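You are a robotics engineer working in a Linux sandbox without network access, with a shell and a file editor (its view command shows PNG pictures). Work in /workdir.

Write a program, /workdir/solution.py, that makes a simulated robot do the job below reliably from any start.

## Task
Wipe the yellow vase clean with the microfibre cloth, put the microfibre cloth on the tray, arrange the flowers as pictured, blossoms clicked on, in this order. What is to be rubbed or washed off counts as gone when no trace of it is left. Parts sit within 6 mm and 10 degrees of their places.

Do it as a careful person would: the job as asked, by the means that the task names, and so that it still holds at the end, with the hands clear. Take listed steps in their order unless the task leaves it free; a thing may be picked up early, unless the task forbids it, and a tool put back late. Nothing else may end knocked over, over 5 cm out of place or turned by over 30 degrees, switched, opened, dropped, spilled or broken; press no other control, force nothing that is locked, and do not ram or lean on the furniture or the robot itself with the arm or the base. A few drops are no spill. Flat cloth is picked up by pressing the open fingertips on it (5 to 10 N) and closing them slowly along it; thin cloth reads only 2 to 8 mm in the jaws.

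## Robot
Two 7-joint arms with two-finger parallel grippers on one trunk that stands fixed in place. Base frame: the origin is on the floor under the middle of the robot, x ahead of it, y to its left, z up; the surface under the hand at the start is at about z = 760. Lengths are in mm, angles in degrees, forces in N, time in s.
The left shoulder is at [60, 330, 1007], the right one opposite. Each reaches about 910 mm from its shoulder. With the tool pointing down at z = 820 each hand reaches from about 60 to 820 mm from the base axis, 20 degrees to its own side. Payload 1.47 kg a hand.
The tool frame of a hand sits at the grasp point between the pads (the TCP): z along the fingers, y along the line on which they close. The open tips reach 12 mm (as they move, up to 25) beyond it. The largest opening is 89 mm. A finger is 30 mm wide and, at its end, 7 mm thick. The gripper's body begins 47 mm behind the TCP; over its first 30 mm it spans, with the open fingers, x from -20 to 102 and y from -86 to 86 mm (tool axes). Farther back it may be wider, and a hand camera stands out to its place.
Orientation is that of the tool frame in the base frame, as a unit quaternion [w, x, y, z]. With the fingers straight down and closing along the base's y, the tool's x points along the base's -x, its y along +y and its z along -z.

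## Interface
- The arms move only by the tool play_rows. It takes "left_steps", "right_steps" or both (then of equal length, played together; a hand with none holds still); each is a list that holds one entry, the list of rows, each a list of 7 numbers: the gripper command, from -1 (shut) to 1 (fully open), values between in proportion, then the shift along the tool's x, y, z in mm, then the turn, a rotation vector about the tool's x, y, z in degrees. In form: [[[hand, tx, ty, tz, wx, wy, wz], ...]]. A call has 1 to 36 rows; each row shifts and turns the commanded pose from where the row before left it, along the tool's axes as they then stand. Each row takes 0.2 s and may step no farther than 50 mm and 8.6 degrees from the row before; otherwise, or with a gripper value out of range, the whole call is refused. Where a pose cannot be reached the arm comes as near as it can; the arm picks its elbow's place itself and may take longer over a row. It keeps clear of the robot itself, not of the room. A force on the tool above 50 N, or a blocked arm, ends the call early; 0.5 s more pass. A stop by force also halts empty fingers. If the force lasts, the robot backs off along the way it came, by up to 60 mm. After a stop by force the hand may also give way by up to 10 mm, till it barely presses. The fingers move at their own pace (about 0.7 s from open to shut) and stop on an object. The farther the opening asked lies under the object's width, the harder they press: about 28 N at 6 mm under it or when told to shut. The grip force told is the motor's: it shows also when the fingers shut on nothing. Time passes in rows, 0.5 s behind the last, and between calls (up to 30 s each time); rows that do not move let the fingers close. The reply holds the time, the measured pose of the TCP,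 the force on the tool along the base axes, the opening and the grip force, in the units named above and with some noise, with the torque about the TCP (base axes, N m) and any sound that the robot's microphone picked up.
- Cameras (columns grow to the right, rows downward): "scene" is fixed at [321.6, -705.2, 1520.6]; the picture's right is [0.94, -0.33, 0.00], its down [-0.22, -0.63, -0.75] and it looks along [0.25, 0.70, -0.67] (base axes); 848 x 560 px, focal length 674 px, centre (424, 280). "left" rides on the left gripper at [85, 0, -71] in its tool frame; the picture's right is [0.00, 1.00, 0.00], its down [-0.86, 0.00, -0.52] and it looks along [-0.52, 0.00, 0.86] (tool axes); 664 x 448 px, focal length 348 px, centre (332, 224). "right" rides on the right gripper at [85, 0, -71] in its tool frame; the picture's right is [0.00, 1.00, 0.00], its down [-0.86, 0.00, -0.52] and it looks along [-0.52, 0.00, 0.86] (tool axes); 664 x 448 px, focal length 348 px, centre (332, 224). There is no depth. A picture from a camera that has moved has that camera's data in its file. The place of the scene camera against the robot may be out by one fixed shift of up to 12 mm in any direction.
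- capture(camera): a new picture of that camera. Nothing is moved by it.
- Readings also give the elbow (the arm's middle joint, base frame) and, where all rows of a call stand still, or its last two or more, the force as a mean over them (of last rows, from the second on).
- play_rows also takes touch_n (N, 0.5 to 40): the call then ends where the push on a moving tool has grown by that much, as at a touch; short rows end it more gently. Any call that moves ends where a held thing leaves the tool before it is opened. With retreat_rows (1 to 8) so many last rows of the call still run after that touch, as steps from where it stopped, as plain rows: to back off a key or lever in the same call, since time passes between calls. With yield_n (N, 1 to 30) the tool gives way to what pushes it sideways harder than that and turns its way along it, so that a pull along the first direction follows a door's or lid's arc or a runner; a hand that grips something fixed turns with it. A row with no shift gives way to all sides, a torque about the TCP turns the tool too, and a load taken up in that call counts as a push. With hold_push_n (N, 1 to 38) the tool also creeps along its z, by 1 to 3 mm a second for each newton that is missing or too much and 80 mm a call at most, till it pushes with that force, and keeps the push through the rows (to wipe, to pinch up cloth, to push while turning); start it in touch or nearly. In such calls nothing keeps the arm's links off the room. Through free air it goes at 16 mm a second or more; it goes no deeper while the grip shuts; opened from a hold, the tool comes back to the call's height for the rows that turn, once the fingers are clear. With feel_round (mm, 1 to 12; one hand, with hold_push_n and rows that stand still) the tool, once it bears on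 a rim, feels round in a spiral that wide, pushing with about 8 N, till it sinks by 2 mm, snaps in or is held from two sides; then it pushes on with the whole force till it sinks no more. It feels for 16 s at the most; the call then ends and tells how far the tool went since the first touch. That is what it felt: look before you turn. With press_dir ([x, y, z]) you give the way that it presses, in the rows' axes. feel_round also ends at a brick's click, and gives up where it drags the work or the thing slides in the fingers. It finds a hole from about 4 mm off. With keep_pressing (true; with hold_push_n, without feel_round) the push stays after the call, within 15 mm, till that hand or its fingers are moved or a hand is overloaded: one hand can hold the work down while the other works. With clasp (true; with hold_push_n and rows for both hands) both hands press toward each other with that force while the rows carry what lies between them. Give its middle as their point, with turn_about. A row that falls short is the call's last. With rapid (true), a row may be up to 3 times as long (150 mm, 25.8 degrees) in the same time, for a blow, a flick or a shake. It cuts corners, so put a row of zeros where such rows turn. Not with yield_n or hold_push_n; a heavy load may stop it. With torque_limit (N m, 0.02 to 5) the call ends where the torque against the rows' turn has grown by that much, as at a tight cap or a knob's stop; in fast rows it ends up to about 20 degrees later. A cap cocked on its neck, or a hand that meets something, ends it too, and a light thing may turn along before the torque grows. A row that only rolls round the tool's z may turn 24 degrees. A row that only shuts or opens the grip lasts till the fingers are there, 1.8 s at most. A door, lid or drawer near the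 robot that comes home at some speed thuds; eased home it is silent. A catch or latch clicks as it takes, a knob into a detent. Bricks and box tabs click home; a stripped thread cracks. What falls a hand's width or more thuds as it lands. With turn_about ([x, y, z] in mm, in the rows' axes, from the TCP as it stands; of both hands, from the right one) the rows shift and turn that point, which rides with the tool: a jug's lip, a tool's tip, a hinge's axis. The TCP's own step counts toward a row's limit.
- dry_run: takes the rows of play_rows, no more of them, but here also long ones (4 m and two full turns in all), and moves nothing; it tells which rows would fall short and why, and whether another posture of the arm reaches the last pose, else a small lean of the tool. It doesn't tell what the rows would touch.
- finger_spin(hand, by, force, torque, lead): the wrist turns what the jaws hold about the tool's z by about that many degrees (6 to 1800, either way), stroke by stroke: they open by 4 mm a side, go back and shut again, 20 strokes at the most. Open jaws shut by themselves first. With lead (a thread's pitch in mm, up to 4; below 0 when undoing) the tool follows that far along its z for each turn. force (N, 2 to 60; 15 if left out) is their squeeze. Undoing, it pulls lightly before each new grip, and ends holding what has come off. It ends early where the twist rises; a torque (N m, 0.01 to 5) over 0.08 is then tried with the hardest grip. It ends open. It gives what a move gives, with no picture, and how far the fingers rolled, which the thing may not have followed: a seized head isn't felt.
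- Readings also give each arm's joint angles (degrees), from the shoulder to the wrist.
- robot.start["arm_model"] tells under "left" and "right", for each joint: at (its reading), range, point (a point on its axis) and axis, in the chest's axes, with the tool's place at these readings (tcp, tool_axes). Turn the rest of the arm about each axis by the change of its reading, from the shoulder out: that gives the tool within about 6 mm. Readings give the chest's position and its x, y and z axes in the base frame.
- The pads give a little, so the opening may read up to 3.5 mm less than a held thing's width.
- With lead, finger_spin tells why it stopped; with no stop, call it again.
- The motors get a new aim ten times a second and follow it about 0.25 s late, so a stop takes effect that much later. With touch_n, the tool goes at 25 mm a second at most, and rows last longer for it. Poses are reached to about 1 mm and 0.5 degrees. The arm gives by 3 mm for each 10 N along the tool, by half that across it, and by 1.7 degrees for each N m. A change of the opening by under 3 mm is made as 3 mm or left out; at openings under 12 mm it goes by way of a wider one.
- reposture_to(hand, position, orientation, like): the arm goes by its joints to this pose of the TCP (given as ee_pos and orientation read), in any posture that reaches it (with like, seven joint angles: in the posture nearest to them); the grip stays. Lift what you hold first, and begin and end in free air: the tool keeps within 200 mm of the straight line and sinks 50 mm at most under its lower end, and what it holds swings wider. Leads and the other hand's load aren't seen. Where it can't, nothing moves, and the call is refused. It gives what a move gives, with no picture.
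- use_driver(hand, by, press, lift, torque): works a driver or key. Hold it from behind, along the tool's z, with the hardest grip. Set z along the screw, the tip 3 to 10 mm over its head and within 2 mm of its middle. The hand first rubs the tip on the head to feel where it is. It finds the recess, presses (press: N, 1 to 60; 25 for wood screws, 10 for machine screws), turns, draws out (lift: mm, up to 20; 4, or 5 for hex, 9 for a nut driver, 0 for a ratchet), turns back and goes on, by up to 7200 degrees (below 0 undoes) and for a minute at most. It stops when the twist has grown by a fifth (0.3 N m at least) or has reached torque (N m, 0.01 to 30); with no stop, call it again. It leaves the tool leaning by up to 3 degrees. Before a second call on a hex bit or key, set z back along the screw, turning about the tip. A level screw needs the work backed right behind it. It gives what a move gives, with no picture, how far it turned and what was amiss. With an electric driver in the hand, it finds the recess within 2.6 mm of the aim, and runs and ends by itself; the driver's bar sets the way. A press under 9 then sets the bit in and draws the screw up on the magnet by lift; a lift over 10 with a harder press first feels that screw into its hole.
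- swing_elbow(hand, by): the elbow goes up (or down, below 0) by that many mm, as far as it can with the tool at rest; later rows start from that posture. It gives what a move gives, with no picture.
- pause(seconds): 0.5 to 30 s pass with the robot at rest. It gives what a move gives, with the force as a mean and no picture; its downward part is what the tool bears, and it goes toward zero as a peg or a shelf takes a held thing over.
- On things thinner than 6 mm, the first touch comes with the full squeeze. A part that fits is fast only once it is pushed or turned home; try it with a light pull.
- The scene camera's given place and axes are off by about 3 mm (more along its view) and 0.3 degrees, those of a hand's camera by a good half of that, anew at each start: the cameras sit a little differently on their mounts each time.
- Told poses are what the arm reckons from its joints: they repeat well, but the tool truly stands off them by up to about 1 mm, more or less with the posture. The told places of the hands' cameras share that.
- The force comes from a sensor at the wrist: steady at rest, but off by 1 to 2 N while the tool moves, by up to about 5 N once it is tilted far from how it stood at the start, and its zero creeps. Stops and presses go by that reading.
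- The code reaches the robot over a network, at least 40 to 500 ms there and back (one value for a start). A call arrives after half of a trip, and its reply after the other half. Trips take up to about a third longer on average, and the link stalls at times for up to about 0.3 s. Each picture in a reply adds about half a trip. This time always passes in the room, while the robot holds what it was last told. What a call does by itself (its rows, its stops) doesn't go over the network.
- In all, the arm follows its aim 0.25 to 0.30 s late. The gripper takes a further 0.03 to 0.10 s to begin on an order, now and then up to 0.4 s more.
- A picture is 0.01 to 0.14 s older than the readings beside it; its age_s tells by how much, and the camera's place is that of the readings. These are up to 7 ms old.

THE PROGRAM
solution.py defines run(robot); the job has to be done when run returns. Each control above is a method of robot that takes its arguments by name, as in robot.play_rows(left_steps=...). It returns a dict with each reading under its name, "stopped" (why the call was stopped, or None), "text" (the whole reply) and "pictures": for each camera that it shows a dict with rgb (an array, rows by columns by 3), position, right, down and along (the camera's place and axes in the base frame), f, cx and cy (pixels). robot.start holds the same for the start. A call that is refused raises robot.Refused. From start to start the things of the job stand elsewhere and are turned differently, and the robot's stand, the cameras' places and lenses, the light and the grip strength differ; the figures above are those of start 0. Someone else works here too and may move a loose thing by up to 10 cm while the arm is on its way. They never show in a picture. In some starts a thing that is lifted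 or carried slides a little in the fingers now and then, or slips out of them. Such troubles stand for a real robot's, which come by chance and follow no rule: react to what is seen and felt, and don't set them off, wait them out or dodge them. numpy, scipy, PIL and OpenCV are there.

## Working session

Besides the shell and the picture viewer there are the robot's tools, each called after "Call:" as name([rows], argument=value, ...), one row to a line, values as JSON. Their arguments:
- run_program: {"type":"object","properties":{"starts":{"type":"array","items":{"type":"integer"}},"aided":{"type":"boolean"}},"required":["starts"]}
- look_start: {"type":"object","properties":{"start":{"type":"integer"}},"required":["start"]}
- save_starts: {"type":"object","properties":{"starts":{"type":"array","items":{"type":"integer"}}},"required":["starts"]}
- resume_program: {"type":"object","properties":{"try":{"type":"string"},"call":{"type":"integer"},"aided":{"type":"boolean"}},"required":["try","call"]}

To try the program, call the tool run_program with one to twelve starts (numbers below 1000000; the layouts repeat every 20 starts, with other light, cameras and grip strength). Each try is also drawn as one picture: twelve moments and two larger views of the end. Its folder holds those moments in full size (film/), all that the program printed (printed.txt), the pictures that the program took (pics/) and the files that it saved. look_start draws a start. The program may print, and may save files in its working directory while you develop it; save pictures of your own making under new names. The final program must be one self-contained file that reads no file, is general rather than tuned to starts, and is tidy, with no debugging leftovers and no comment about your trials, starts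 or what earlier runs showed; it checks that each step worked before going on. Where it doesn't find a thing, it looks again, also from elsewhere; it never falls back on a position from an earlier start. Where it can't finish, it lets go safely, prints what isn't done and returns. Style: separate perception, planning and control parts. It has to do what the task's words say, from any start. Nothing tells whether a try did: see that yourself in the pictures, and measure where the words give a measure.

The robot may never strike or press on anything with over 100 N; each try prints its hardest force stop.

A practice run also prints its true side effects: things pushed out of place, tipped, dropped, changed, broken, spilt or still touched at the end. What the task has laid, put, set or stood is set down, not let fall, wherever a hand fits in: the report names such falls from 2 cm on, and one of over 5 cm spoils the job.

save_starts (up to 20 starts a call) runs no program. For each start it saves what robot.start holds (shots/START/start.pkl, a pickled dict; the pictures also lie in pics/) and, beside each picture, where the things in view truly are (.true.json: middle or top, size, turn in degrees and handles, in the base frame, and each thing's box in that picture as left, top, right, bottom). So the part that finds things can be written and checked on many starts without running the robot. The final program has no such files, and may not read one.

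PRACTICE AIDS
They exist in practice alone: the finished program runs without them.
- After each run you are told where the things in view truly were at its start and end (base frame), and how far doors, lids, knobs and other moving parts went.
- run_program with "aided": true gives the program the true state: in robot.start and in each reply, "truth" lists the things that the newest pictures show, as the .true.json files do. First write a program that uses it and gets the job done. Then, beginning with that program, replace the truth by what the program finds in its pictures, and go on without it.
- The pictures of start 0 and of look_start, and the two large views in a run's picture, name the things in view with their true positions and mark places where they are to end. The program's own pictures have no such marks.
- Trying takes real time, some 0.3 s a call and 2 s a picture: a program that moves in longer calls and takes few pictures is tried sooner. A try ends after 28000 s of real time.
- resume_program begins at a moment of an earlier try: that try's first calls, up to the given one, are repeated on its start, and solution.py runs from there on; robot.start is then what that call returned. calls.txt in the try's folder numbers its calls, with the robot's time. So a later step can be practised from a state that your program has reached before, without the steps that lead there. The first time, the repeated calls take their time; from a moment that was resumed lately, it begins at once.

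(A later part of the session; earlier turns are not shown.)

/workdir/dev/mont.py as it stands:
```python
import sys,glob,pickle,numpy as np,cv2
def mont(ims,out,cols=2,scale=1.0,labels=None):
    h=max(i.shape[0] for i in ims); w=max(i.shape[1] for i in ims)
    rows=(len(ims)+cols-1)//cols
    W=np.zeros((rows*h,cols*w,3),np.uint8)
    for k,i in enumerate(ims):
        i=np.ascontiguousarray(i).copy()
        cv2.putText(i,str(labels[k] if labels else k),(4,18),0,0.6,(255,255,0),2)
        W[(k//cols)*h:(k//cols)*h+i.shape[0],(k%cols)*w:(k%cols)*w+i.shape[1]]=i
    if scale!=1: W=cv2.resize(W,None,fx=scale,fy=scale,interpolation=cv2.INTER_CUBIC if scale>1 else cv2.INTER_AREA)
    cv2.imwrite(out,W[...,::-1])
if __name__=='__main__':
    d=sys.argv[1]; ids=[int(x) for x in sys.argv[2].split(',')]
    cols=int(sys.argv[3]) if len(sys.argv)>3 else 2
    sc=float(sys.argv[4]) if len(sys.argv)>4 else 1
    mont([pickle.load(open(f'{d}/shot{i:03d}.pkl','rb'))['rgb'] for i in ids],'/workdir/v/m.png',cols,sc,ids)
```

```bash
cd /workdir; cat src/d_plan.py src/f_arm.py
```

```text
# =============================================================================
# Planning: kinematics, clearance and paths
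# =============================================================================
class Kinematics:
    """Forward and inverse kinematics of one arm, for many poses at once."""

    LEVER = 300.0  # weighs turns against shifts

    def __init__(self, start, side):
        model, chest = start["arm_model"][side], np.array(start["chest position"], float)
        self.rest = np.array(model["at"], float)
        self.limits = np.array(model["range"], float) + (6, -6)
        self.limits[3] = (20, 166)
        self.points = np.array(model["point"], float) + chest
        self.axes = unit(model["axis"])
        tool_axes = Rotation.from_matrix(np.array(model["tool_axes"], float).T).as_matrix()
        self.tool = pose(np.array(model["tcp"], float) + chest, tool_axes)
        self.skew = np.array([np.cross(np.eye(3), a) for a in self.axes])

    def forward(self, joints):
        """Tool poses, and a point on each joint's axis with that axis."""
        angles = np.radians(np.atleast_2d(joints) - self.rest)[..., None, None]
        count = len(angles)
        rotation, shift = np.tile(np.eye(3), (count, 1, 1)), np.zeros((count, 3))
        points, axes = np.empty((count, 7, 3)), np.empty((count, 7, 3))
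        for i, skew in enumerate(self.skew):
            points[:, i], axes[:, i] = rotation @ self.points[i] + shift, rotation @ self.axes[i]
            rotation = rotation @ (np.eye(3) + np.sin(angles[:, i]) * skew
                                   + (1 - np.cos(angles[:, i])) * (skew @ skew))
            shift = points[:, i] - rotation @ self.points[i]
        return pose(shift, rotation) @ self.tool, points, axes

    def _error(self, joints, goals):
        tool, points, axes = self.forward(joints)
        r = goals[..., :3, :3] @ tool[:, :3, :3].transpose(0, 2, 1)
        sine = (r[:, (2, 0, 1), (1, 2, 0)] - r[:, (1, 2, 0), (2, 0, 1)]) / 2
        angle = np.arctan2(norm(sine), (np.trace(r, axis1=1, axis2=2) - 1) / 2)
        error = np.hstack([(origin(goals) - origin(tool)) / self.LEVER, unit(sine) * angle[:, None]])
        levers = np.cross(axes, origin(tool)[:, None] - points) / self.LEVER
        return error, np.concatenate([levers, axes], 2).transpose(0, 2, 1)

    def follow(self, joints, goals, rounds=5, relax=0):
        """Joint angles near the given ones that reach the goals, and whether they do.

        During the first `relax` rounds the elbow and wrist also drift to an easy posture.
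        """
        joints = np.array(np.atleast_2d(joints), float)
        for i in range(rounds):
            error, jacobian = self._error(joints, goals)
            wish = np.radians(joints) * (0, 0, -0.4, 0, -0.2, 0, 0) * (i < relax)
            square = jacobian @ jacobian.transpose(0, 2, 1) + 4e-4 * np.eye(6)
            rest = error[..., None] - jacobian @ wish[..., None]
            step = np.degrees((jacobian.transpose(0, 2, 1) @ np.linalg.solve(square, rest))[..., 0] + wish)
            joints += step * np.minimum(1, 30 / np.maximum(np.abs(step).max(1), 1e-9))[:, None]
            if relax:
                joints[:, 6] = wrap(joints[:, 6])
            joints[:, :6] = np.clip(joints[:, :6], self.limits[:6, 0], self.limits[:6, 1])
        reached = norm(self._error(joints, goals)[0]) * self.LEVER < 1.0
        return joints, reached & (np.abs(joints[:, 6]) < self.limits[6, 1])

    def solve(self, goals):
        """Elbow-up joint angles for the goals, and whether they reach them."""
        wrist = carry(goals, -250.0 * Z) - self.points[0]
        joints = np.tile([0.0, -5.0, 0.0, 110.0, 0.0, 65.0, 0.0], (len(goals), 1))
        joints[:, 0] = azimuth_of(wrist) * np.sign(self.axes[0, 2])
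        tool, _, axes = self.forward(joints)
        x_now, x_goal = axis_of(tool, 0), axis_of(goals, 0)
        joints[:, 6] = np.degrees(np.arctan2(dot(np.cross(x_now, x_goal), axes[:, 6]), dot(x_now, x_goal)))
        return self.follow(joints, goals, rounds=18, relax=12)

    def strain(self, joints):
        """How awkward the postures are: 0 is easy, 1 is near some limit."""
        size = np.abs(joints)
        terms = [(size[:, 2] / 70) ** 2, (size[:, 4] / 110) ** 2, (size[:, 6] / 170) ** 8,
                 np.clip((55 - joints[:, 3]) / 35, 0, 1) ** 2, np.clip((joints[:, 3] - 150) / 16, 0, 1) ** 2,
                 np.clip(1 - size[:, 5] / 20, 0, 1) * (0.2 + size[:, 4] / 60)]
        return np.sum(terms, axis=0)

    def balls(self, joints, hand):
        """Centres and radii of balls that fill the hand (given in the tool frame) and the arm."""
        tool, points, axes = self.forward(joints)
        shoulder, elbow, wrist = points[:, 0], points[:, 3], points[:, 4]
        forearm = axes[:, 4] * np.sign(dot(axes[:, 4], elbow - wrist))[:, None]
        links = [wrist + d * forearm for d in (0, 70, 140, 210, 280)]
        links += [elbow + share * (shoulder - elbow) for share in (0, 0.33, 0.66, 1)]
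        radii = (72, 62, 62, 62, 66, 95, 85, 85, 105)
        centres = np.concatenate([carry(tool, hand[:, :3]), np.stack(links, 1)], 1)
        return centres, np.concatenate([hand[:, 3], radii])


class Obstacles:
    """The table top with rods (two ends, radius) and boxes (pose, half sizes) on it."""

    def __init__(self, rods=(), boxes=(), floor=TABLE_Z):
        self.rods, self.boxes, self.floor = list(rods), list(boxes), floor

    def __add__(self, other):
        return Obstacles(self.rods + other.rods, self.boxes + other.boxes, max(self.floor, other.floor))

    def distance(self, points):
        """Distance of each point from the nearest surface."""
        flat = points.reshape(-1, 3).astype(np.float32)
        nearest = flat[:, 2] - self.floor
        if self.rods:
            starts, ends, radii = (np.array(v, np.float32) for v in zip(*self.rods))
            spans = ends - starts
            lengths = np.maximum(dot(spans, spans), 1e-6)
            centre = flat.mean(0)
            starts = starts - centre
            for i in range(0, len(flat), 8000):
                part = flat[i:i + 8000] - centre
                along = part @ spans.T - dot(starts, spans)
                share = np.clip(along / lengths, 0, 1)
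                square = (dot(part, part)[:, None] - 2 * part @ starts.T + dot(starts, starts)
                          - share * (2 * along - share * lengths))
                gaps = np.sqrt(np.maximum(square, 0)) - radii
                nearest[i:i + 8000] = np.minimum(nearest[i:i + 8000], gaps.min(1))
        for place, half in self.boxes:
            excess = np.abs(carry(inverse(place), flat)) - half
            nearest = np.minimum(nearest, norm(np.maximum(excess, 0)) + np.minimum(excess.max(1), 0))
        return nearest.reshape(points.shape[:-1])

    def clearance(self, centres, radii):
        """The least gap around each set of balls."""
        return (self.distance(centres) - radii).min(-1)


def ball_obstacles(centres, radii):
    return Obstacles([(c, c, r) for c, r in zip(centres, radii)])


@dataclass
class Reach:
    """What one arm can do among the obstacles, with the hand as it is (balls in the tool frame)."""
    kinematics: Kinematics
    hand: np.ndarray
    obstacles: Obstacles

    def hand_gap(self, tools):
        return self.obstacles.clearance(carry(tools, self.hand[:, :3]), self.hand[:, 3])

    def gap(self, joints):
        return self.obstacles.clearance(*self.kinematics.balls(joints, self.hand))

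    def rate(self, stages, least_gap, joints=None):
        """Judge candidates that pass through the stacks of tool poses in turn.

        Returns the joint angles at the first stage, the least gap on the way and the
        worst strain, which is infinite where a candidate does not work.
        """
        count = len(stages[0])
        first, gaps, strain = np.zeros((count, 7)), np.full(count, np.inf), np.full(count, np.inf)
        alive = np.arange(count)
        for stage in reversed(stages):
            if len(alive):
                gaps[alive] = np.minimum(gaps[alive], self.hand_gap(stage[alive]))
                alive = alive[gaps[alive] >= least_gap]
        if not len(alive):
            return first, gaps, strain
        if joints is None:
            joints, good = self.kinematics.solve(stages[0][alive])
        else:
            joints, good = self.kinematics.follow(np.tile(joints, (len(alive), 1)), stages[0][alive], 8)
        first[alive], worst = joints, self.kinematics.strain(joints)
        for stage in stages[1:]:
            before = joints
            joints, reached = self.kinematics.follow(joints, stage[alive])
            good &= reached & (np.abs(joints - before).max(1) < 35)
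            worst = np.maximum(worst, self.kinematics.strain(joints))
        if good.any():
            gaps[alive[good]] = np.minimum.reduce(
                [gaps[alive[good]], self.gap(joints[good]), self.gap(first[alive[good]])])
        good &= gaps[alive] >= least_gap
        strain[alive[good]] = worst[good]
        return first, gaps, strain

    def path(self, start, goal, margin):
        """Joint angles to pass through from start to goal, keeping the margin where the ends allow."""
        ends = np.array([start, goal])
        end_tools, end_gaps = self.kinematics.forward(ends)[0], self.gap(ends)

        def free(a, b):
            count = int(np.abs(a - b) @ (1, 1, 1, 0.7, 0.4, 0.4, 0.2) / 2) + 3
            joints = np.linspace(a, b, count)
            away = norm(origin(self.kinematics.forward(joints)[0])[:, None] - origin(end_tools))
            need = np.minimum(margin, (end_gaps - 3 + 0.1 * away).min(1))
            return np.all(self.gap(joints) >= need)

        if free(start, goal):
            return [goal]
        nodes = [start, goal]
        for joints, tool in zip(ends, end_tools):
            inward = unit((self.kinematics.points[0] - origin(tool)) * (1, 1, 0))
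            up, back, side = grid((0, 60, 130, 220), (-80, 0, 80, 170), (-120, 0, 120))
            offsets = up[:, None] * Z + back[:, None] * inward + side[:, None] * np.cross(Z, inward)
            tools = np.vstack([shifted(tool, offsets), backed(tool, np.array([40.0, 90.0, 150.0]))])
            found, good = self.kinematics.follow(np.tile(joints, (len(tools), 1)), tools, 8)
            nodes += list(found[good & (self.gap(found) >= margin)])
        nodes = np.array(nodes)
        lengths = norm((nodes[:, None] - nodes) * (1, 1, 1, 0.8, 0.5, 0.5, 0.3)) + 15
        checked = set()
        for _ in range(400):
            distance, before = csgraph.dijkstra(lengths, indices=0, return_predecessors=True)
            if not np.isfinite(distance[1]):
                break
            route = [1]
            while route[0]:
                route.insert(0, before[route[0]])
            for a, b in zip(route, route[1:]):
                if (a, b) not in checked and not free(nodes[a], nodes[b]):
                    lengths[a, b] = lengths[b, a] = 0
                    break
                checked.add((a, b))
            else:
                return list(nodes[route[1:]])
        raise Trouble("no clear path")


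# =============================================================================
# Control: one arm
# =============================================================================
class Arm:
    """Moves one arm and keeps its readings."""

    GIVE = 0.8  # the commanded pose runs ahead of a pressing tool by so many mm for each newton

    def __init__(self, robot, side):
        self.robot, self.side = robot, side
        self.kinematics = Kinematics(robot.start, side)
        self.command = 1.0
        self.load = np.zeros((0, 4))  # balls that fill what the hand holds, in the tool frame
        self._read(robot.start)
        self.aim = self.tool

    def _read(self, reply):
        w, x, y, z = reply[f"{self.side}_orientation"]
        self.tool = pose(reply[f"{self.side}_ee_pos"], Rotation.from_quat([x, y, z, w]).as_matrix())
        self.joints = np.array(reply[f"{self.side}_joint angles"], float)
        self.force = np.array(reply.get(f"{self.side}_mean force", reply[f"{self.side}_wrist_force"]), float)
        self.opening = float(reply[f"{self.side}_grip_width"])
        self.heard, self.stopped = str(reply.get("heard") or ""), reply.get("stopped")

    def hand(self, opening=None):
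        return np.vstack([hand_balls(self.opening if opening is None else opening), self.load])

    def balls(self):
        centres, radii = self.kinematics.balls(self.joints, self.hand())
        return centres[0], radii

    def play(self, rows, **options):
        """Play the rows; tells whether they ran to their end."""
        for i in range(0, len(rows), 36):
            steps = [[float(value) for value in row] for row in rows[i:i + 36]]
            self._read(self.robot.play_rows(**{f"{self.side}_steps": [steps]}, **options))
            if self.stopped:
                self.aim = self.tool
                return False
        return True

    def move(self, *goals, step=45.0, opening=None, **options):
        """Go through the tool poses in straight lines; tells whether nothing stopped the hand."""
        if opening is not None:
            self.command = min(1.0, 2 * opening / FULL_OPENING - 1)
        rows = []
        for goal in goals:
            count = max(norm(origin(goal) - origin(self.aim)) / step, norm(turn_between(self.aim, goal)) / 8.4)
            way = blend(self.aim, goal, max(1, math.ceil(count)))
            rows += [[self.command, *origin(inverse(a) @ b), *turn_between(a, b)] for a, b in zip(way, way[1:])]
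            self.aim = goal
        return self.play(rows, **options)

    def error(self, goal):
        return norm(origin(goal) - origin(self.tool)) + 2 * norm(turn_between(self.tool, goal))

    def go(self, *goals, **options):
        """Move through free air and make sure of arriving."""
        if not self.move(*goals, **options):
            raise Trouble(f"the {self.side} hand was stopped: {self.stopped}")
        if self.error(goals[-1]) > 3.5:
            self.aim = self.tool
            self.move(goals[-1], step=15)
            if self.error(goals[-1]) > 6:
                self.aim = self.tool
                raise Trouble(f"the {self.side} hand does not arrive")

    def touch(self, goal, force, step=4.0):
        """Creep toward the goal; tells whether the hand met something on the way."""
        return not self.move(goal, step=step, touch_n=force)

    def grip(self, opening):
        """Set the opening; 0 shuts the fingers with full force."""
        self.move(self.aim, opening=opening)
        return self.opening

    def wait(self, seconds=0.5):
        self._read(self.robot.pause(seconds=seconds))

    def swing(self, goal, splits=3):
        """Go to the joint angles along the straight line in joint space."""
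        way = origin(self.kinematics.forward(np.linspace(self.joints, goal, 9))[0])
        bulge = norm(way - np.linspace(way[0], way[-1], 9)).max()
        sag = min(way[0, 2], way[-1, 2]) - way[:, 2].min()
        tool = self.kinematics.forward(goal)[0][0]
        if splits == 0 or (bulge < 120 and sag < 25):
            x, y, z, w = Rotation.from_matrix(tool[:3, :3]).as_quat().tolist()
            try:
                self._read(self.robot.reposture_to(hand=self.side, position=origin(tool).tolist(),
                                                   orientation=[w, x, y, z], like=goal.tolist()))
            except self.robot.Refused:
                if splits == 0:
                    return self.go(tool)
            else:
                self.aim = tool
                if self.stopped or self.error(tool) > 15:
                    self.aim = self.tool
                    raise Trouble(f"the {self.side} arm was stopped: {self.stopped}")
                return None
        self.swing((self.joints + goal) / 2, splits - 1)
        return self.swing(goal, splits - 1)
```

```bash
cd /workdir/dev; for f in dbg.py mock0.py w1.py s1.py ds.py pv.py p2.py; do echo "#### $f"; cat $f; done
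```

```text
#### dbg.py
import pickle,time,builtins
LOGF=open('log.txt','a'); T0=time.time(); NOW=[0.0]; NSHOT=[0]
def log(*a):
    builtins.print('%6.1f %5.0f'%(NOW[0],time.time()-T0),*[np.round(x.astype(float),1).tolist() if isinstance(x,np.ndarray) else (round(float(x),2) if isinstance(x,(float,np.floating)) else x) for x in a],file=LOGF,flush=True)
class Spy:
    def __init__(s,r): s.r=r; s.start=r.start; s.Refused=r.Refused; s.n=0; s.truth=r.start.get('truth'); s.last={}
    def __getattr__(s,name):
        def call(**kw):
            try: rep=getattr(s.r,name)(**kw)
            except s.Refused as e:
                log('   #REFUSED',name,str(e)); raise
            s.n+=1; NOW[0]=rep.get('time_s',NOW[0])
            if rep.get('truth'): s.truth=rep['truth']
            if name=='capture':
                p=dict(rep['pictures'][kw['camera']]); p['truth']=rep.get('truth'); p['cam']=kw['camera']; p['read']=dict(s.last)
                pickle.dump(p,open('shot%03d.pkl'%NSHOT[0],'wb')); log('   #%d shot'%s.n,NSHOT[0],kw['camera']); NSHOT[0]+=1
            else:
                s.last.update({k:v for k,v in rep.items() if k.startswith(('left','right'))})
                side=kw.get('hand') or ('left' if 'left_steps' in kw else 'right')
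                g=lambda k:rep.get(side+'_'+k)
                log('   #%d'%s.n,name[:4],side[0],g('ee_pos'),'F',g('wrist_force'),'w',g('grip_width'),'q',[round(x) for x in g('joint angles')],{k:v for k,v in kw.items() if k in('touch_n','hold_push_n')} or '',rep.get('heard') or '',(rep.get('stopped') or '')[:90])
            return rep
        return call
def things(robot,name): return [t for t in (robot.truth or []) if name in t['name']]
#### mock0.py
import sys,os,pickle,numpy as np
s=int(sys.argv[1]); os.makedirs(f'/tmp/m_start{s}',exist_ok=True); os.chdir(f'/tmp/m_start{s}'); os.system('rm -f *')
G={}; exec(open('/workdir/solution.py').read(),G); globals().update({k:v for k,v in G.items() if not k.startswith('__')})
class Mock:
    class Refused(Exception): pass
    def __init__(s,n):
        s.start=pickle.load(open(f'/workdir/shots/{n%20}/start.pkl','rb')); s.t=0
        s.K={a:Kinematics(s.start,a) for a in('left','right')}; s.q={a:np.array(s.start[a+'_joint angles']) for a in s.K}; s.w={a:88.8 for a in s.K}
        s.aim={a:s.K[a].forward(s.q[a])[0][0] for a in s.K}
    def rep(s,stopped=None):
        o={'time_s':s.t,'stopped':stopped,'text':''}
        for a in s.K:
            T=s.K[a].forward(s.q[a])[0][0]; x,y,z,w=Rotation.from_matrix(T[:3,:3]).as_quat()
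            o.update({a+'_ee_pos':origin(T).round(1).tolist(),a+'_orientation':[w,x,y,z],a+'_joint angles':s.q[a].tolist(),a+'_wrist_force':[0,0,0],a+'_grip_width':s.w[a]})
        return o
    def play_rows(s,left_steps=None,right_steps=None,touch_n=None,**k):
        a='left' if left_steps else 'right'; rows=(left_steps or right_steps)[0]; s.t+=0.6
        for i,r in enumerate(rows):
            assert -1<=r[0]<=1 and np.linalg.norm(r[1:4])<=50 and np.linalg.norm(r[4:])<=8.6,r
            s.aim[a]=s.aim[a]@pose(r[1:4],Rotation.from_rotvec(r[4:],degrees=True).as_matrix()); s.q[a]=s.K[a].follow(s.q[a],s.aim[a][None])[0][0]; s.w[a]=(r[0]+1)*44.4; s.t+=0.2
            g=ball_obstacles(*[(c[0],r) for c,r in [s.K['left'].balls(s.q['left'],hand_balls(s.w['left']))]][0]); g.floor=0; g=g.clearance(*s.K['right'].balls(s.q['right'],hand_balls(s.w['right'])))[0]
            if g<15: print('GAP',s.t,g)
            if touch_n and i>0.6*len(rows): return s.rep('touch')
        return s.rep()
    def reposture_to(s,hand,position,orientation,like):
        s.t+=1+abs(s.q[hand]-like).max()/45; s.q[hand]=np.array(like); s.aim[hand]=s.K[hand].forward(s.q[hand])[0][0]; return s.rep()
    def pause(s,seconds): s.t+=seconds; return s.rep()
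    def capture(s,camera): return {'pictures':s.start['pictures'],'truth':[]}
G['run'](Mock(s)); print(open('log.txt').read())
#### w1.py
def run(robot):
    robot=Spy(robot); pickle.dump(robot.start,open('start.pkl','wb'))
    L,R=Arm(robot,'left'),Arm(robot,'right')
    import json
    tt=[]
    s=int(__import__('os').getcwd().split('start')[-1])%20
    for c in('scene','left','right'): tt+=json.load(open(f'/workdir/shots/{s}/pics/000_{c}.true.json'))['things']
    f=lambda n:[t for t in tt if n in t['name']][0]
    V=np.array(f('yellow vase')['centre'],float); V[2]=TABLE_Z; am=f('yellow vase')['yaw']-94
    C=np.array(f('cloth')['centre'],float); C[2]=TABLE_Z
    obs=Obstacles([(V+40*Z,V+100*Z,52),(C+(148,26,0),C+(148,26,230),55)])
    def travel(a,b,T,margin=20):
        re=Reach(a.kinematics,a.hand(),obs+ball_obstacles(*b.balls()))
        q,ok=a.kinematics.solve(T[None]); log('ik',ok,q,a.kinematics.strain(q))
        for w in re.path(a.joints,q[0],margin): a.swing(w)
    AZ=100; rot=wrap(AZ-am); CAM=-30
    hold=frame(V+143*Z,-Z,heading(am+CAM))
    pick=frame(C+60*Z,-Z,X)
    travel(L,R,shifted(pick,100*Z))
    travel(R,L,shifted(hold,70*Z)); R.go(hold); R.grip(0); robot.capture(camera='right')
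    hold2=pose(V)@turn(Z,rot)@pose(-V)@hold
    R.go(hold2); R.move(shifted(hold2,-6*Z),step=3); robot.capture(camera='right'); log(things(robot,'yellow'))
    L.go(pick,opening=60)
    L.touch(shifted(pick,-45*Z),4,5)
    L.play([[2*w/FULL_OPENING-1,0,0,0,0,0,0] for w in np.linspace(52,4,7)]+[[-1,0,0,0,0,0,0]],hold_push_n=7); L.command=-1; L.aim=L.tool
    def surf(az,h,off):
        n=heading(AZ+az,15); z=-heading(AZ+az*0.7,26)
        return frame(V+h*Z+vase_radius(h)*heading(AZ+az)+off*n-25*z,z,np.cross(Z,z))
    up=shifted(pick,100*Z); ready=shifted(surf(0,80,80),30*Z)
    mid=shifted(blend(up,ready,2)[1],70*Y); L.move(up,mid,ready); L.aim=L.tool; L.go(surf(0,80,35)); f0=L.force.copy(); robot.capture(camera='right'); robot.capture(camera='scene')
    L.touch(surf(0,80,-5),3,5); n=heading(AZ,15); off=(origin(L.tool)-origin(surf(0,80,0)))@n; log('off',off,L.force-f0)
    robot.capture(camera='right'); robot.capture(camera='scene')
    for k,deep in enumerate((3,6)):
        way=[surf(a,h,off-deep) for a in(-12,0,12,0) for h in (55,70,84,96,84,70,55)]
        L.move(*way,surf(0,80,off-deep)); log('force',L.force-f0); robot.capture(camera='right')
        L.move(surf(0,80,off+60)); robot.capture(camera='right'); log(things(robot,'yellow'))
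        if k==0: L.move(surf(0,80,off+15)); L.move(surf(0,80,off),step=8)
    L.move(ready,mid,up); L.aim=L.tool; L.move(shifted(pick,-15*Z),step=25); L.touch(shifted(pick,-45*Z),3,5); L.grip(60); L.move(up); robot.capture(camera='left')
    log(things(robot,'cloth'))
    R.move(hold2); R.move(hold); R.grip(FULL_OPENING); R.move(shifted(hold,70*Z)); robot.capture(camera='right')
    for i in range(4): R.wait(2)
    robot.capture(camera='scene')
#### s1.py
def camera_pose(position,along,up): 
    return frame(position,along,np.cross(along,up))@inverse(CAMERA_IN_TOOL)
def run(robot):
    robot=Spy(robot); pickle.dump(robot.start,open('start.pkl','wb'))
    L,R=Arm(robot,'left'),Arm(robot,'right')
    obs=Obstacles(boxes=[(pose((700,0,760)),np.array([480,900,270]))])
    def travel(a,b,T,margin=20):
        re=Reach(a.kinematics,a.hand(),obs+ball_obstacles(*b.balls()))
        q,ok=a.kinematics.solve(T[None])
        for w in re.path(a.joints,q[0],margin): a.swing(w)
    def view(a,b,x,y):
        p=np.array([x,y,1200.]); travel(a,b,camera_pose(p,-Z,unit((p-a.kinematics.points[0])*(1,1,0))+X)); robot.capture(camera=a.side)
    travel(R,L,frame((300,-400,1130),-Z,X))
    for x,y in ((370,70),(620,40),(640,250),(420,280)): view(L,R,x,y)
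    travel(L,R,frame((300,400,1130),-Z,X))
    for x,y in ((330,-330),(560,-330),(570,-130),(330,-100)): view(R,L,x,y)
#### ds.py
import glob,pickle,numpy as np
from vt import truth as truth0
DIRS={int(d.split('start')[-1]):d for d in glob.glob('/workdir/runs/016_start*')+glob.glob('/workdir/runs/011_start*')}
def shots(s): return [pickle.load(open(f,'rb')) for f in sorted(glob.glob(DIRS[s]+'/shot*.pkl'))]
def truths(s,sh=None):
    out={}
    for p in sh or shots(s):
        for t in p['truth'] or []: out[(t['name'],tuple(np.round(np.array(t.get('centre',t.get('top')))/8)))]=t
    return list(out.values())
def named(tt,n): return [t for t in tt if n in t['name']]
#### pv.py
import sys,time,glob,pickle
G={}
exec(''.join(open(f).read() for f in sorted(glob.glob('/workdir/src/[a-e]_*.py'))),G); globals().update({k:v for k,v in G.items() if not k.startswith('__')})
from ds import *
from mont import mont
def view_of(p,start=None):
    if p['cam']=='scene': return View(p,[])
    cam=pose(p['position'],np.array([p['right'],p['down'],p['along']]).T); tool=cam@inverse(CAMERA_IN_TOOL)
    w=(p.get('read') or {}).get(p['cam']+'_grip_width',88.8)
    v=View(p,[carry(tool,q) for q in finger_pieces(w)]); v.rgb=p['rgb']; v.tool=tool; return v
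def views_of(s): return [view_of(p) for p in shots(s) if p['cam']!='scene']
def draw(v,items,k=1.0,box=None):
    im=v.rgb.copy(); im[v.hidden>0]=im[v.hidden>0]//2+np.uint8((0,0,80))
    o=np.zeros(2)
    if box is not None:
        c=v.project(np.asarray(box[0],float))[0].round().astype(int); h=box[1]; c=np.clip(c,-300,900)
        im=cv2.copyMakeBorder(im,700,700,700,700,0)[c[1]+700-h:c[1]+700+h,c[0]+700-h:c[0]+700+h]; o=c-h
        im=(255*(im/255.)**(1/1.25)).astype(np.uint8)
    im=cv2.resize(im,None,fx=k,fy=k,interpolation=cv2.INTER_CUBIC)
    for look,place,*c in items:
        if place is None: continue
        a,b=v.outline(place,look.pieces,look.covers,1.0); pts=[(a+b)/2]+[q.inner for q in look.cues]
        for j,P in enumerate(pts):
            uv,d=v.project(carry(place,P))
            for u in ((uv+0.5-o)*k-0.5)[(d>20)&(np.abs(uv).max(1)<3000)]: cv2.circle(im,tuple((u*16).round().astype(int).tolist()),12,c[0] if c else ((255,0,0) if j==0 else (0,255,255)),-1,cv2.LINE_AA,4)
    return im
def yaw(T): return float(azimuth_of(axis_of(T,0)))
#### p2.py
from pv import *
np.set_printoptions(suppress=True,precision=1)
def match(tt,n,found,mid):
    T=named(tt,n); out=[]
    for P,sc in found:
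        c=carry(P,mid*Z); t=min(T,key=lambda t:norm(c-t['centre'])); e=c-t['centre']
        out.append('%.2f/%.0f,%.0f/%d%s'%(sc,norm(e[:2]),e[2],angle_between(axis_of(P),Z)-t['tilt'],'!!' if norm(e)>12 else ''))
    return ' '.join(out)
for s in ([int(a) for a in sys.argv[1:]] or sorted(DIRS)):
    V=views_of(s); tt=truths(s); t0=time.time()
    g=Ground.find(V); stand,leaf,(vase,vs)=g.stand,g.leaflet,find_vase(V)
    ve=(origin(vase)-named(tt,'yellow')[0]['centre'])[:2]
    W=[v.without([carry(leaf,LEAFLET_FACE)]+[carry(vase,p) for p in VASE_LOOK.pieces]) for v in V]
    t1=time.time(); H=find_holder(W,g.open_spots(5)); W=blanked(W,HOLDER_LOOK,[H[0]]); t2=time.time(); S=find_sprigs(W,g.open_spots(4),6); t3=time.time(); W=blanked(W,SPRIG_LOOK,[p for p,_ in S[:5]]); P=find_blossoms(W,'pink',g.open_spots(4),5); t4=time.time(); Wh=find_blossoms(W,'white',g.open_spots(4),2); t5=time.time()
    print(s,'table',origin(g.table)[:2],'%.1f'%yaw(g.table),'vase',ve,'%.2f'%vs,'holder',match(tt,'holder',[H],28),'%.0f'%wrap(yaw(H[0])-named(tt,'holder')[0]['yaw'],90),'t',np.diff([t0,t1,t2,t3,t4,t5]))
    print('   S',match(tt,'sprig',S,59)); print('   P',match(tt,'pink',P,11.5),'  W',match(tt,'white b',Wh,11.5),flush=True)
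items=[(HOLDER_LOOK,H[0])]+[(SPRIG_LOOK,p) for p,_ in S]+[(BLOSSOM_LOOKS['pink'],p,(0,0,255)) for p,_ in P+Wh]
mont([draw(v,items) for v in V],'/workdir/v/m.png',3,0.95)
```

```bash
cd /workdir/dev; for f in p4.py p5.py vt.py all.py; do echo "#### $f"; cat $f; done; ls ../runs/015_start16 ../runs/010_start16 ../runs/007_start16 ../runs/004_start16; cat ../shots/0/pics/*scene.true.json | head -c 3000
```

```text
#### p4.py
from pv import *
ims=[]
for s,k in ((35,4),(1,3),(29,3),(25,4),(25,3)):
    V=views_of(s); tt=truths(s); g=Ground.find(V); vase=find_vase(V)[0]
    W=[v.without([carry(g.leaflet,LEAFLET_FACE)]+[carry(vase,p) for p in VASE_LOOK.pieces]) for v in V]
    H=find_holder(W,g.open_spots(5)); W=blanked(W,HOLDER_LOOK,[H[0]]); S=find_sprigs(W,g.open_spots(4),5)
    P,sc=S[k]; c=carry(P,59*Z); vs=[v for v in W if v.frames(c,10)]; print(s,c,sc,len(vs))
    ims+=[draw(v,[(SPRIG_LOOK,P)],2.2,(c,72)) for v in (vs*6)[:6]]
mont(ims,'/workdir/v/m.png',6)
#### p5.py
from pv import *
ims=[]
for s in sorted(DIRS):
    V=views_of(s); tt=truths(s); vase=find_vase(V)[0]; t0=time.time(); az,h,seen=find_mark(V,vase)
    im=np.zeros((240,68,3),np.uint8); im[seen.reshape(240,68)]=90; im[(az/1.5).round().astype(int),((h-24)/1.5).round().astype(int)]=(255,255,0)
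    ims.append(cv2.resize(im.transpose(1,0,2)[::-1].copy(),None,fx=2,fy=2,interpolation=0))
    m=np.median(az); k=np.abs(az-m)<30
    print(s,named(tt,'yellow')[0]['yaw'],len(az),k.sum(),'az',m,np.percentile(az[k],[2,98]),'h',np.percentile(h[k],[2,98]),'rel',m-360-named(tt,'yellow')[0]['yaw'],round(time.time()-t0,1))
mont(ims,'/workdir/v/m.png',4)
#### vt.py
import numpy as np,cv2,pickle,glob,json
from mont import mont
def unit(v):
    v=np.asarray(v,float); return v/np.linalg.norm(v)
def L(run,i): return pickle.load(open(glob.glob(f'/workdir/runs/{run:03d}_*')[0]+f'/shot{i:03d}.pkl','rb'))
def proj(p,X):
    d=np.asarray(X,float)-p['position']; z=d@p['along']
    return np.stack([p['cx']+p['f']*(d@p['right'])/z,p['cy']+p['f']*(d@p['down'])/z],-1)
def ray(p,uv): return unit(p['along']+p['right']*(uv[0]-p['cx'])/p['f']+p['down']*(uv[1]-p['cy'])/p['f'])
def tri(obs):
    A=np.zeros((3,3));b=np.zeros(3)
    for p,uv in obs:
        d=ray(p,uv);M=np.eye(3)-np.outer(d,d);A+=M;b+=M@p['position']
    X=np.linalg.solve(A,b); return X,[np.round(proj(p,X)-uv,1) for p,uv in obs]
def rect(p,o,ex,ey,xr,yr,s=6,grid=5,gain=1.0):
    xs=np.arange(xr[0],xr[1],1/s);ys=np.arange(yr[1],yr[0],-1/s)
    X=np.asarray(o,float)+xs[None,:,None]*np.asarray(ex)+ys[:,None,None]*np.asarray(ey)
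    uv=(proj(p,X)-0.5).astype(np.float32)
    im=cv2.remap(p['rgb'],uv[...,0],uv[...,1],cv2.INTER_CUBIC)
    im=(255*(im/255.)**(1/gain)).astype(np.uint8); ov=im.copy()
    for x in range(-300,300,grid):
        c=(255,255,0) if x==0 else (255,255,255)
        if xr[0]<=x<xr[1]:
            u=int(round((x-xr[0])*s)); cv2.line(ov,(u,0),(u,len(ys)),c,1)
            if x%(2*grid)==0: cv2.putText(im,str(x),(u-8,len(ys)-4),0,0.4,(255,0,0),1)
        if yr[0]<x<=yr[1]:
            v=int(round((yr[1]-x)*s)); cv2.line(ov,(0,v),(len(xs),v),c,1)
            if x%(2*grid)==0: cv2.putText(im,str(x),(2,v+4),0,0.4,(255,0,0),1)
    return cv2.addWeighted(im,0.75,ov,0.25,0)
def side(p,o,ax,xr,yr,**k):
    ax=unit(ax); ex=unit(np.cross(np.asarray(o)+ax*np.mean(yr)-p['position'],ax)); return rect(p,o,ex,ax,xr,yr,**k)
def truth(s):
    out={}
    for c in ['scene','right','left']:
        for t in json.load(open(f'/workdir/shots/{s}/pics/000_{c}.true.json'))['things']:
            out[(t['name'],tuple(t.get('centre',t.get('top'))))]=t
    return list(out.values())
def S0(s): return pickle.load(open(f'/workdir/shots/{s}/start.pkl','rb'))
def crop(p,X,h=60,s=4,gain=1.3):
    u,v=proj(p,X).round().astype(int); im=cv2.copyMakeBorder(p['rgb'],400,400,400,400,0)[v+400-h:v+400+h,u+400-h:u+400+h]
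    return cv2.resize((255*(im/255.)**(1/gain)).astype(np.uint8),None,fx=s,fy=s,interpolation=cv2.INTER_CUBIC)
#### all.py
import sys,glob,pickle,cv2
from mont import mont
a=sys.argv[1].split(':')
d=glob.glob('/workdir/runs/%03d_start%s'%(int(a[0]),a[1] if len(a)>1 else '*'))[0]
fs=sorted(glob.glob(d+'/shot*.pkl'))
if len(sys.argv)>2 and sys.argv[2]!='-': fs=[fs[int(i)] for i in sys.argv[2].split(',') if int(i)<len(fs)]
w=int(sys.argv[4]) if len(sys.argv)>4 else 498
mont([cv2.resize(pickle.load(open(f,'rb'))['rgb'],(w,int(w*448/664)),interpolation=cv2.INTER_AREA) for f in fs],'/workdir/v/m.png',int(sys.argv[3]) if len(sys.argv)>3 else 3,1,[f[-7:-4] for f in fs])
../runs/004_start16:
calls.txt
film
film.png
pics
printed.txt
shot000.pkl
shot001.pkl
shot002.pkl
shot003.pkl
shot004.pkl
shot005.pkl
shot006.pkl
shot007.pkl
shot008.pkl
shot009.pkl
shot010.pkl
shot011.pkl
shot012.pkl
shot013.pkl
shot014.pkl
shot015.pkl
shot016.pkl
shot017.pkl
shot018.pkl
shot019.pkl
shot020.pkl
solution.py

../runs/007_start16:
calls.txt
film
film.png
log.txt
pics
printed.txt
shot000.pkl
shot001.pkl
shot002.pkl
shot003.pkl
shot004.pkl
shot005.pkl
shot006.pkl
shot007.pkl
shot008.pkl
shot009.pkl
shot010.pkl
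shot011.pkl
shot012.pkl
shot013.pkl
shot014.pkl
shot015.pkl
shot016.pkl
shot017.pkl
solution.py

../runs/010_start16:
calls.txt
film
film.png
log.txt
pics
printed.txt
shot000.pkl
shot001.pkl
shot002.pkl
shot003.pkl
shot004.pkl
shot005.pkl
shot006.pkl
shot007.pkl
shot008.pkl
solution.py

../runs/015_start16:
calls.txt
film
film.png
log.txt
pics
printed.txt
shot000.pkl
shot001.pkl
shot002.pkl
shot003.pkl
shot004.pkl
shot005.pkl
shot006.pkl
shot007.pkl
shot008.pkl
shot009.pkl
shot010.pkl
shot011.pkl
shot012.pkl
solution.py
start.pkl
{"time_s": 0.0, "things": [{"name": "microfibre cloth", "centre": [769.0, 206.0, 775.0], "corners": [[829.0, 148.0, 768.0], [823.0, 271.0, 777.0], [699.0, 253.0, 780.0], [716.0, 139.0, 785.0]], "top_z": 791.0, "own_corners": [[709.0, 265.0, 768.0], [707.0, 256.0, 774.0], [699.0, 253.0, 780.0], [715.0, 266.0, 785.0]], "lies_open": 0.27, "box": [445, 193, 533, 252]}, {"name": "yellow vase", "centre": [543.0, 91.0, 832.0], "size": [106.0, 103.0, 144.0], "yaw": -90.0, "tilt": 0, "foot_top_z": [760.0, 904.0], "box": [358, 213, 424, 310]}, {"name": "tray", "top": [807.0, 175.0, 765.0], "size": [262.0, 355.0], "yaw": -86.0}, {"name": "stem holder", "centre": [458.0, -207.0, 800.0], "size": [76.0, 76.0, 56.0], "yaw": -88.0, "tilt": 0, "foot_top_z": [772.0, 828.0], "box": [367, 413, 426, 464]}, {"name": "sprig", "centre": [434.0, -112.0, 785.0], "size": [37.0, 36.0, 118.0], "yaw": -21.0, "tilt": 79, "foot_top_z": [755.0, 815.0], "box": [344, 366, 372, 423]}, {"name": "sprig", "centre": [613.0, -181.0, 785.0], "size": [37.0, 36.0, 118.0], "yaw": 136.0, "tilt": 79, "foot_top_z": [755.0, 815.0], "box": [482, 361, 517, 434]}, {"name": "sprig", "centre": [674.0, -263.0, 772.0], "size": [37.0, 36.0, 118.0], "yaw": -21.0, "tilt": 81, "foot_top_z": [740.0, 804.0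], "box": [548, 397, 575, 479]}, {"name": "sprig", "centre": [562.0, -294.0, 771.0], "size": [37.0, 36.0, 118.0], "yaw": 105.0, "tilt": 81, "foot_top_z": [736.0, 805.0], "box": [463, 448, 529, 514]}, {"name": "sprig", "centre": [538.0, -60.0, 785.0], "size": [37.0, 36.0, 118.0], "yaw": 130.0, "tilt": 79, "foot_top_z": [755.0, 815.0], "box": [398, 319, 440, 381]}, {"name": "white blossom", "centre": [358.0, -66.0, 771.0], "size": [32.0, 33.0, 23.0], "yaw": -10.0, "tilt": 0, "foot_top_z": [760.0, 783.0], "box": [287, 375, 310, 398]}, {"name": "pink blossom", "centre": [454.0, 112.0, 771.0], "size": [32.0, 33.0, 23.0], "yaw": 100.0, "tilt": 0, "foot_top_z": [760.0, 783.0], "box": [325, 284, 346, 303]}, {"name": "pink blossom", "centre": [422.0, -277.0, 771.0], "size": [32.0, 33.0, 23.0], "yaw": 89.0, "tilt": 0, "foot_top_z": [760.0, 783.0], "box": [372, 487, 399, 514]}, {"name": "pink blossom", "centre": [391.0, -9.0, 771.0], "size": [32.0, 33.0, 23.0], "yaw": -115.0, "tilt": 0, "foot_top_z": [760.0, 783.0], "box": [301, 342, 325, 363]}, {"name": "pink blossom", "centre": [529.0, -237.0, 783.0], "size": [32.0, 33.0, 23.0], "yaw": -179.0, "tilt": 0, "foot_top_z": [772.0, 795.0], "box": [445, 431, 471, 455]}, {"name": "flower stand", "centre": [536.0, -136.0, 780.0], "size": [220.0, 240.0, 40.0], "yaw": -88.0, "tilt": 0, "foot_top_z": [760.0, 800.0], "box": [332, 321, 546, 489]}]}
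```

View /workdir/start0/pics/000_scene.png

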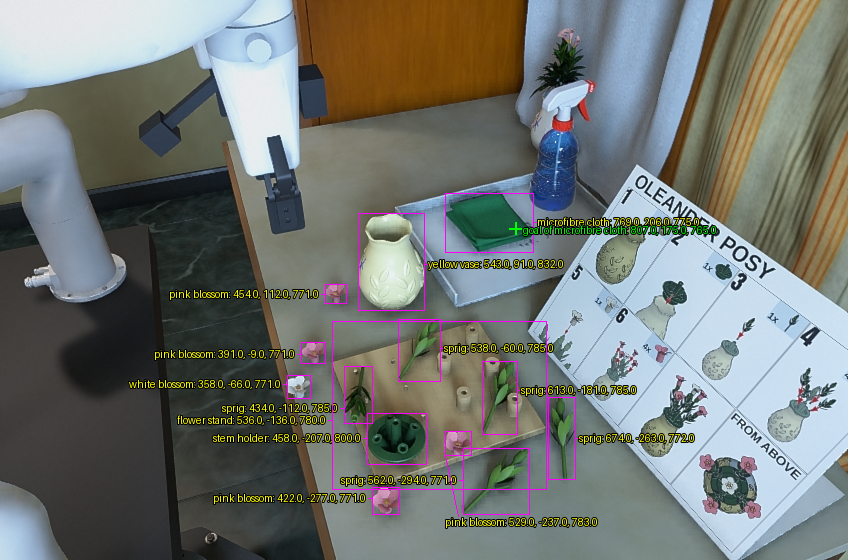

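```bash
cd /workdir/dev; time python p2.py 20 29 1 2 3 35 25; python all.py 10 - 3 500
```

```text
20 table [ 334. -503.] 0.0 vase [-1.4  1.4] 0.34 holder 0.66/2,-2/0 -0 t [1.8 0.7 2.2 2.6 2.5]
   S 0.58/3,-3/0 0.67/4,-1/0 0.62/2,-0/-2 0.51/4,-1/0 0.45/385,3/28!! 0.48/332,-7/7!!
   P 0.58/4,-2/0 0.47/2,-3/0 0.56/4,-5/1 0.46/1,3/0 0.24/7,-1/1   W 0.53/4,-2/0 0.21/465,1/0!!
29 table [ 182. -457.] 0.0 vase [ 0.  -1.4] 0.34 holder 0.43/4,-2/5 -2 t [2.  0.5 2.6 2.6 1.6]
   S 0.44/314,-0/2!! 0.52/286,14/-6!! 0.53/280,8/30!! 0.51/230,14/26!! 0.51/234,6/29!! 0.65/4,-2/0
   P 0.37/5,-2/1 0.36/6,-2/0 0.35/5,-1/0 0.34/4,-1/0   W 0.25/927,1/0!! 0.26/12,0/0!!
1 table [ 337.2 -455.9] 0.0 vase [-1.3 -2.2] 0.36 holder 0.51/1,3/0 -0 t [1.8 0.7 2.2 3.  3.2]
   S 0.52/3,7/-1 0.46/323,-5/8!! 0.53/339,3/27!! 0.45/406,12/-1!! 0.45/405,4/34!! 0.47/391,-7/3!!
   P 0.46/1,4/0 0.43/3,2/0 0.54/2,2/0 0.33/2,2/0   W 0.55/0,4/0 0.21/197,-14/69!!
2 table [ 194. -409.] 0.5 vase [-1.5 -1.6] 0.35 holder 0.57/1,-1/1 0 t [1.8 0.6 2.4 2.6 1.8]
   S 0.54/2,2/0 0.45/97,-11/-26!! 0.51/110,-3/-4!! 0.53/122,-9/-25!! 0.50/163,-6/-1!! 0.52/152,-4/2!!
   P 0.59/3,0/0 0.48/4,1/0 0.45/2,-0/0 0.43/4,-0/0   W 0.50/1,1/-1 0.22/425,6/2!!
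3 table [ 291. -606.] 0.5 vase [-1.5  0.1] 0.34 holder 0.70/1,1/1 1 t [1.7 0.7 2.5 2.4 2.3]
   S 0.62/1,0/0 0.67/3,-1/-1 0.55/2,-0/2 0.47/223,15/31!! 0.47/178,11/26!! 0.46/230,12/27!!
   P 0.54/0,-0/0 0.53/2,0/1 0.38/2,-0/1 0.37/2,-1/-1   W 0.34/7,11/63!! 0.24/414,1/63!!
35 table [ 182. -599.] -0.5 vase [ 1.6 -0.8] 0.36 holder 0.59/2,1/3 0 t [1.8 0.5 3.3 1.9 1.7]
   S 0.63/2,1/0 0.60/1,2/0 0.48/266,-2/10!! 0.49/263,4/25!! 0.51/282,-1/5!! 0.46/300,8/-7!!
   P 0.61/2,1/0 0.60/2,0/0 0.46/3,2/1 0.46/2,2/1   W 0.65/2,1/1 0.28/695,-2/68!!
25 table [ 194. -408.] 0.0 vase [-4.1 -1.9] 0.39 holder 0.52/1,1/1 1 t [1.9 0.8 2.6 3.2 2.1]
   S 0.46/267,15/28!! 0.47/213,14/28!! 0.53/227,2/7!! 0.49/233,10/5!! 0.49/285,2/4!! 0.47/307,2/4!!
   P 0.41/2,1/0 0.43/3,0/0 0.42/2,-1/0 0.41/3,-0/0   W 0.51/3,0/0 0.32/358,-14/71!!
real	1m9.358s
user	1m26.108s
sys	0m0.472s
```

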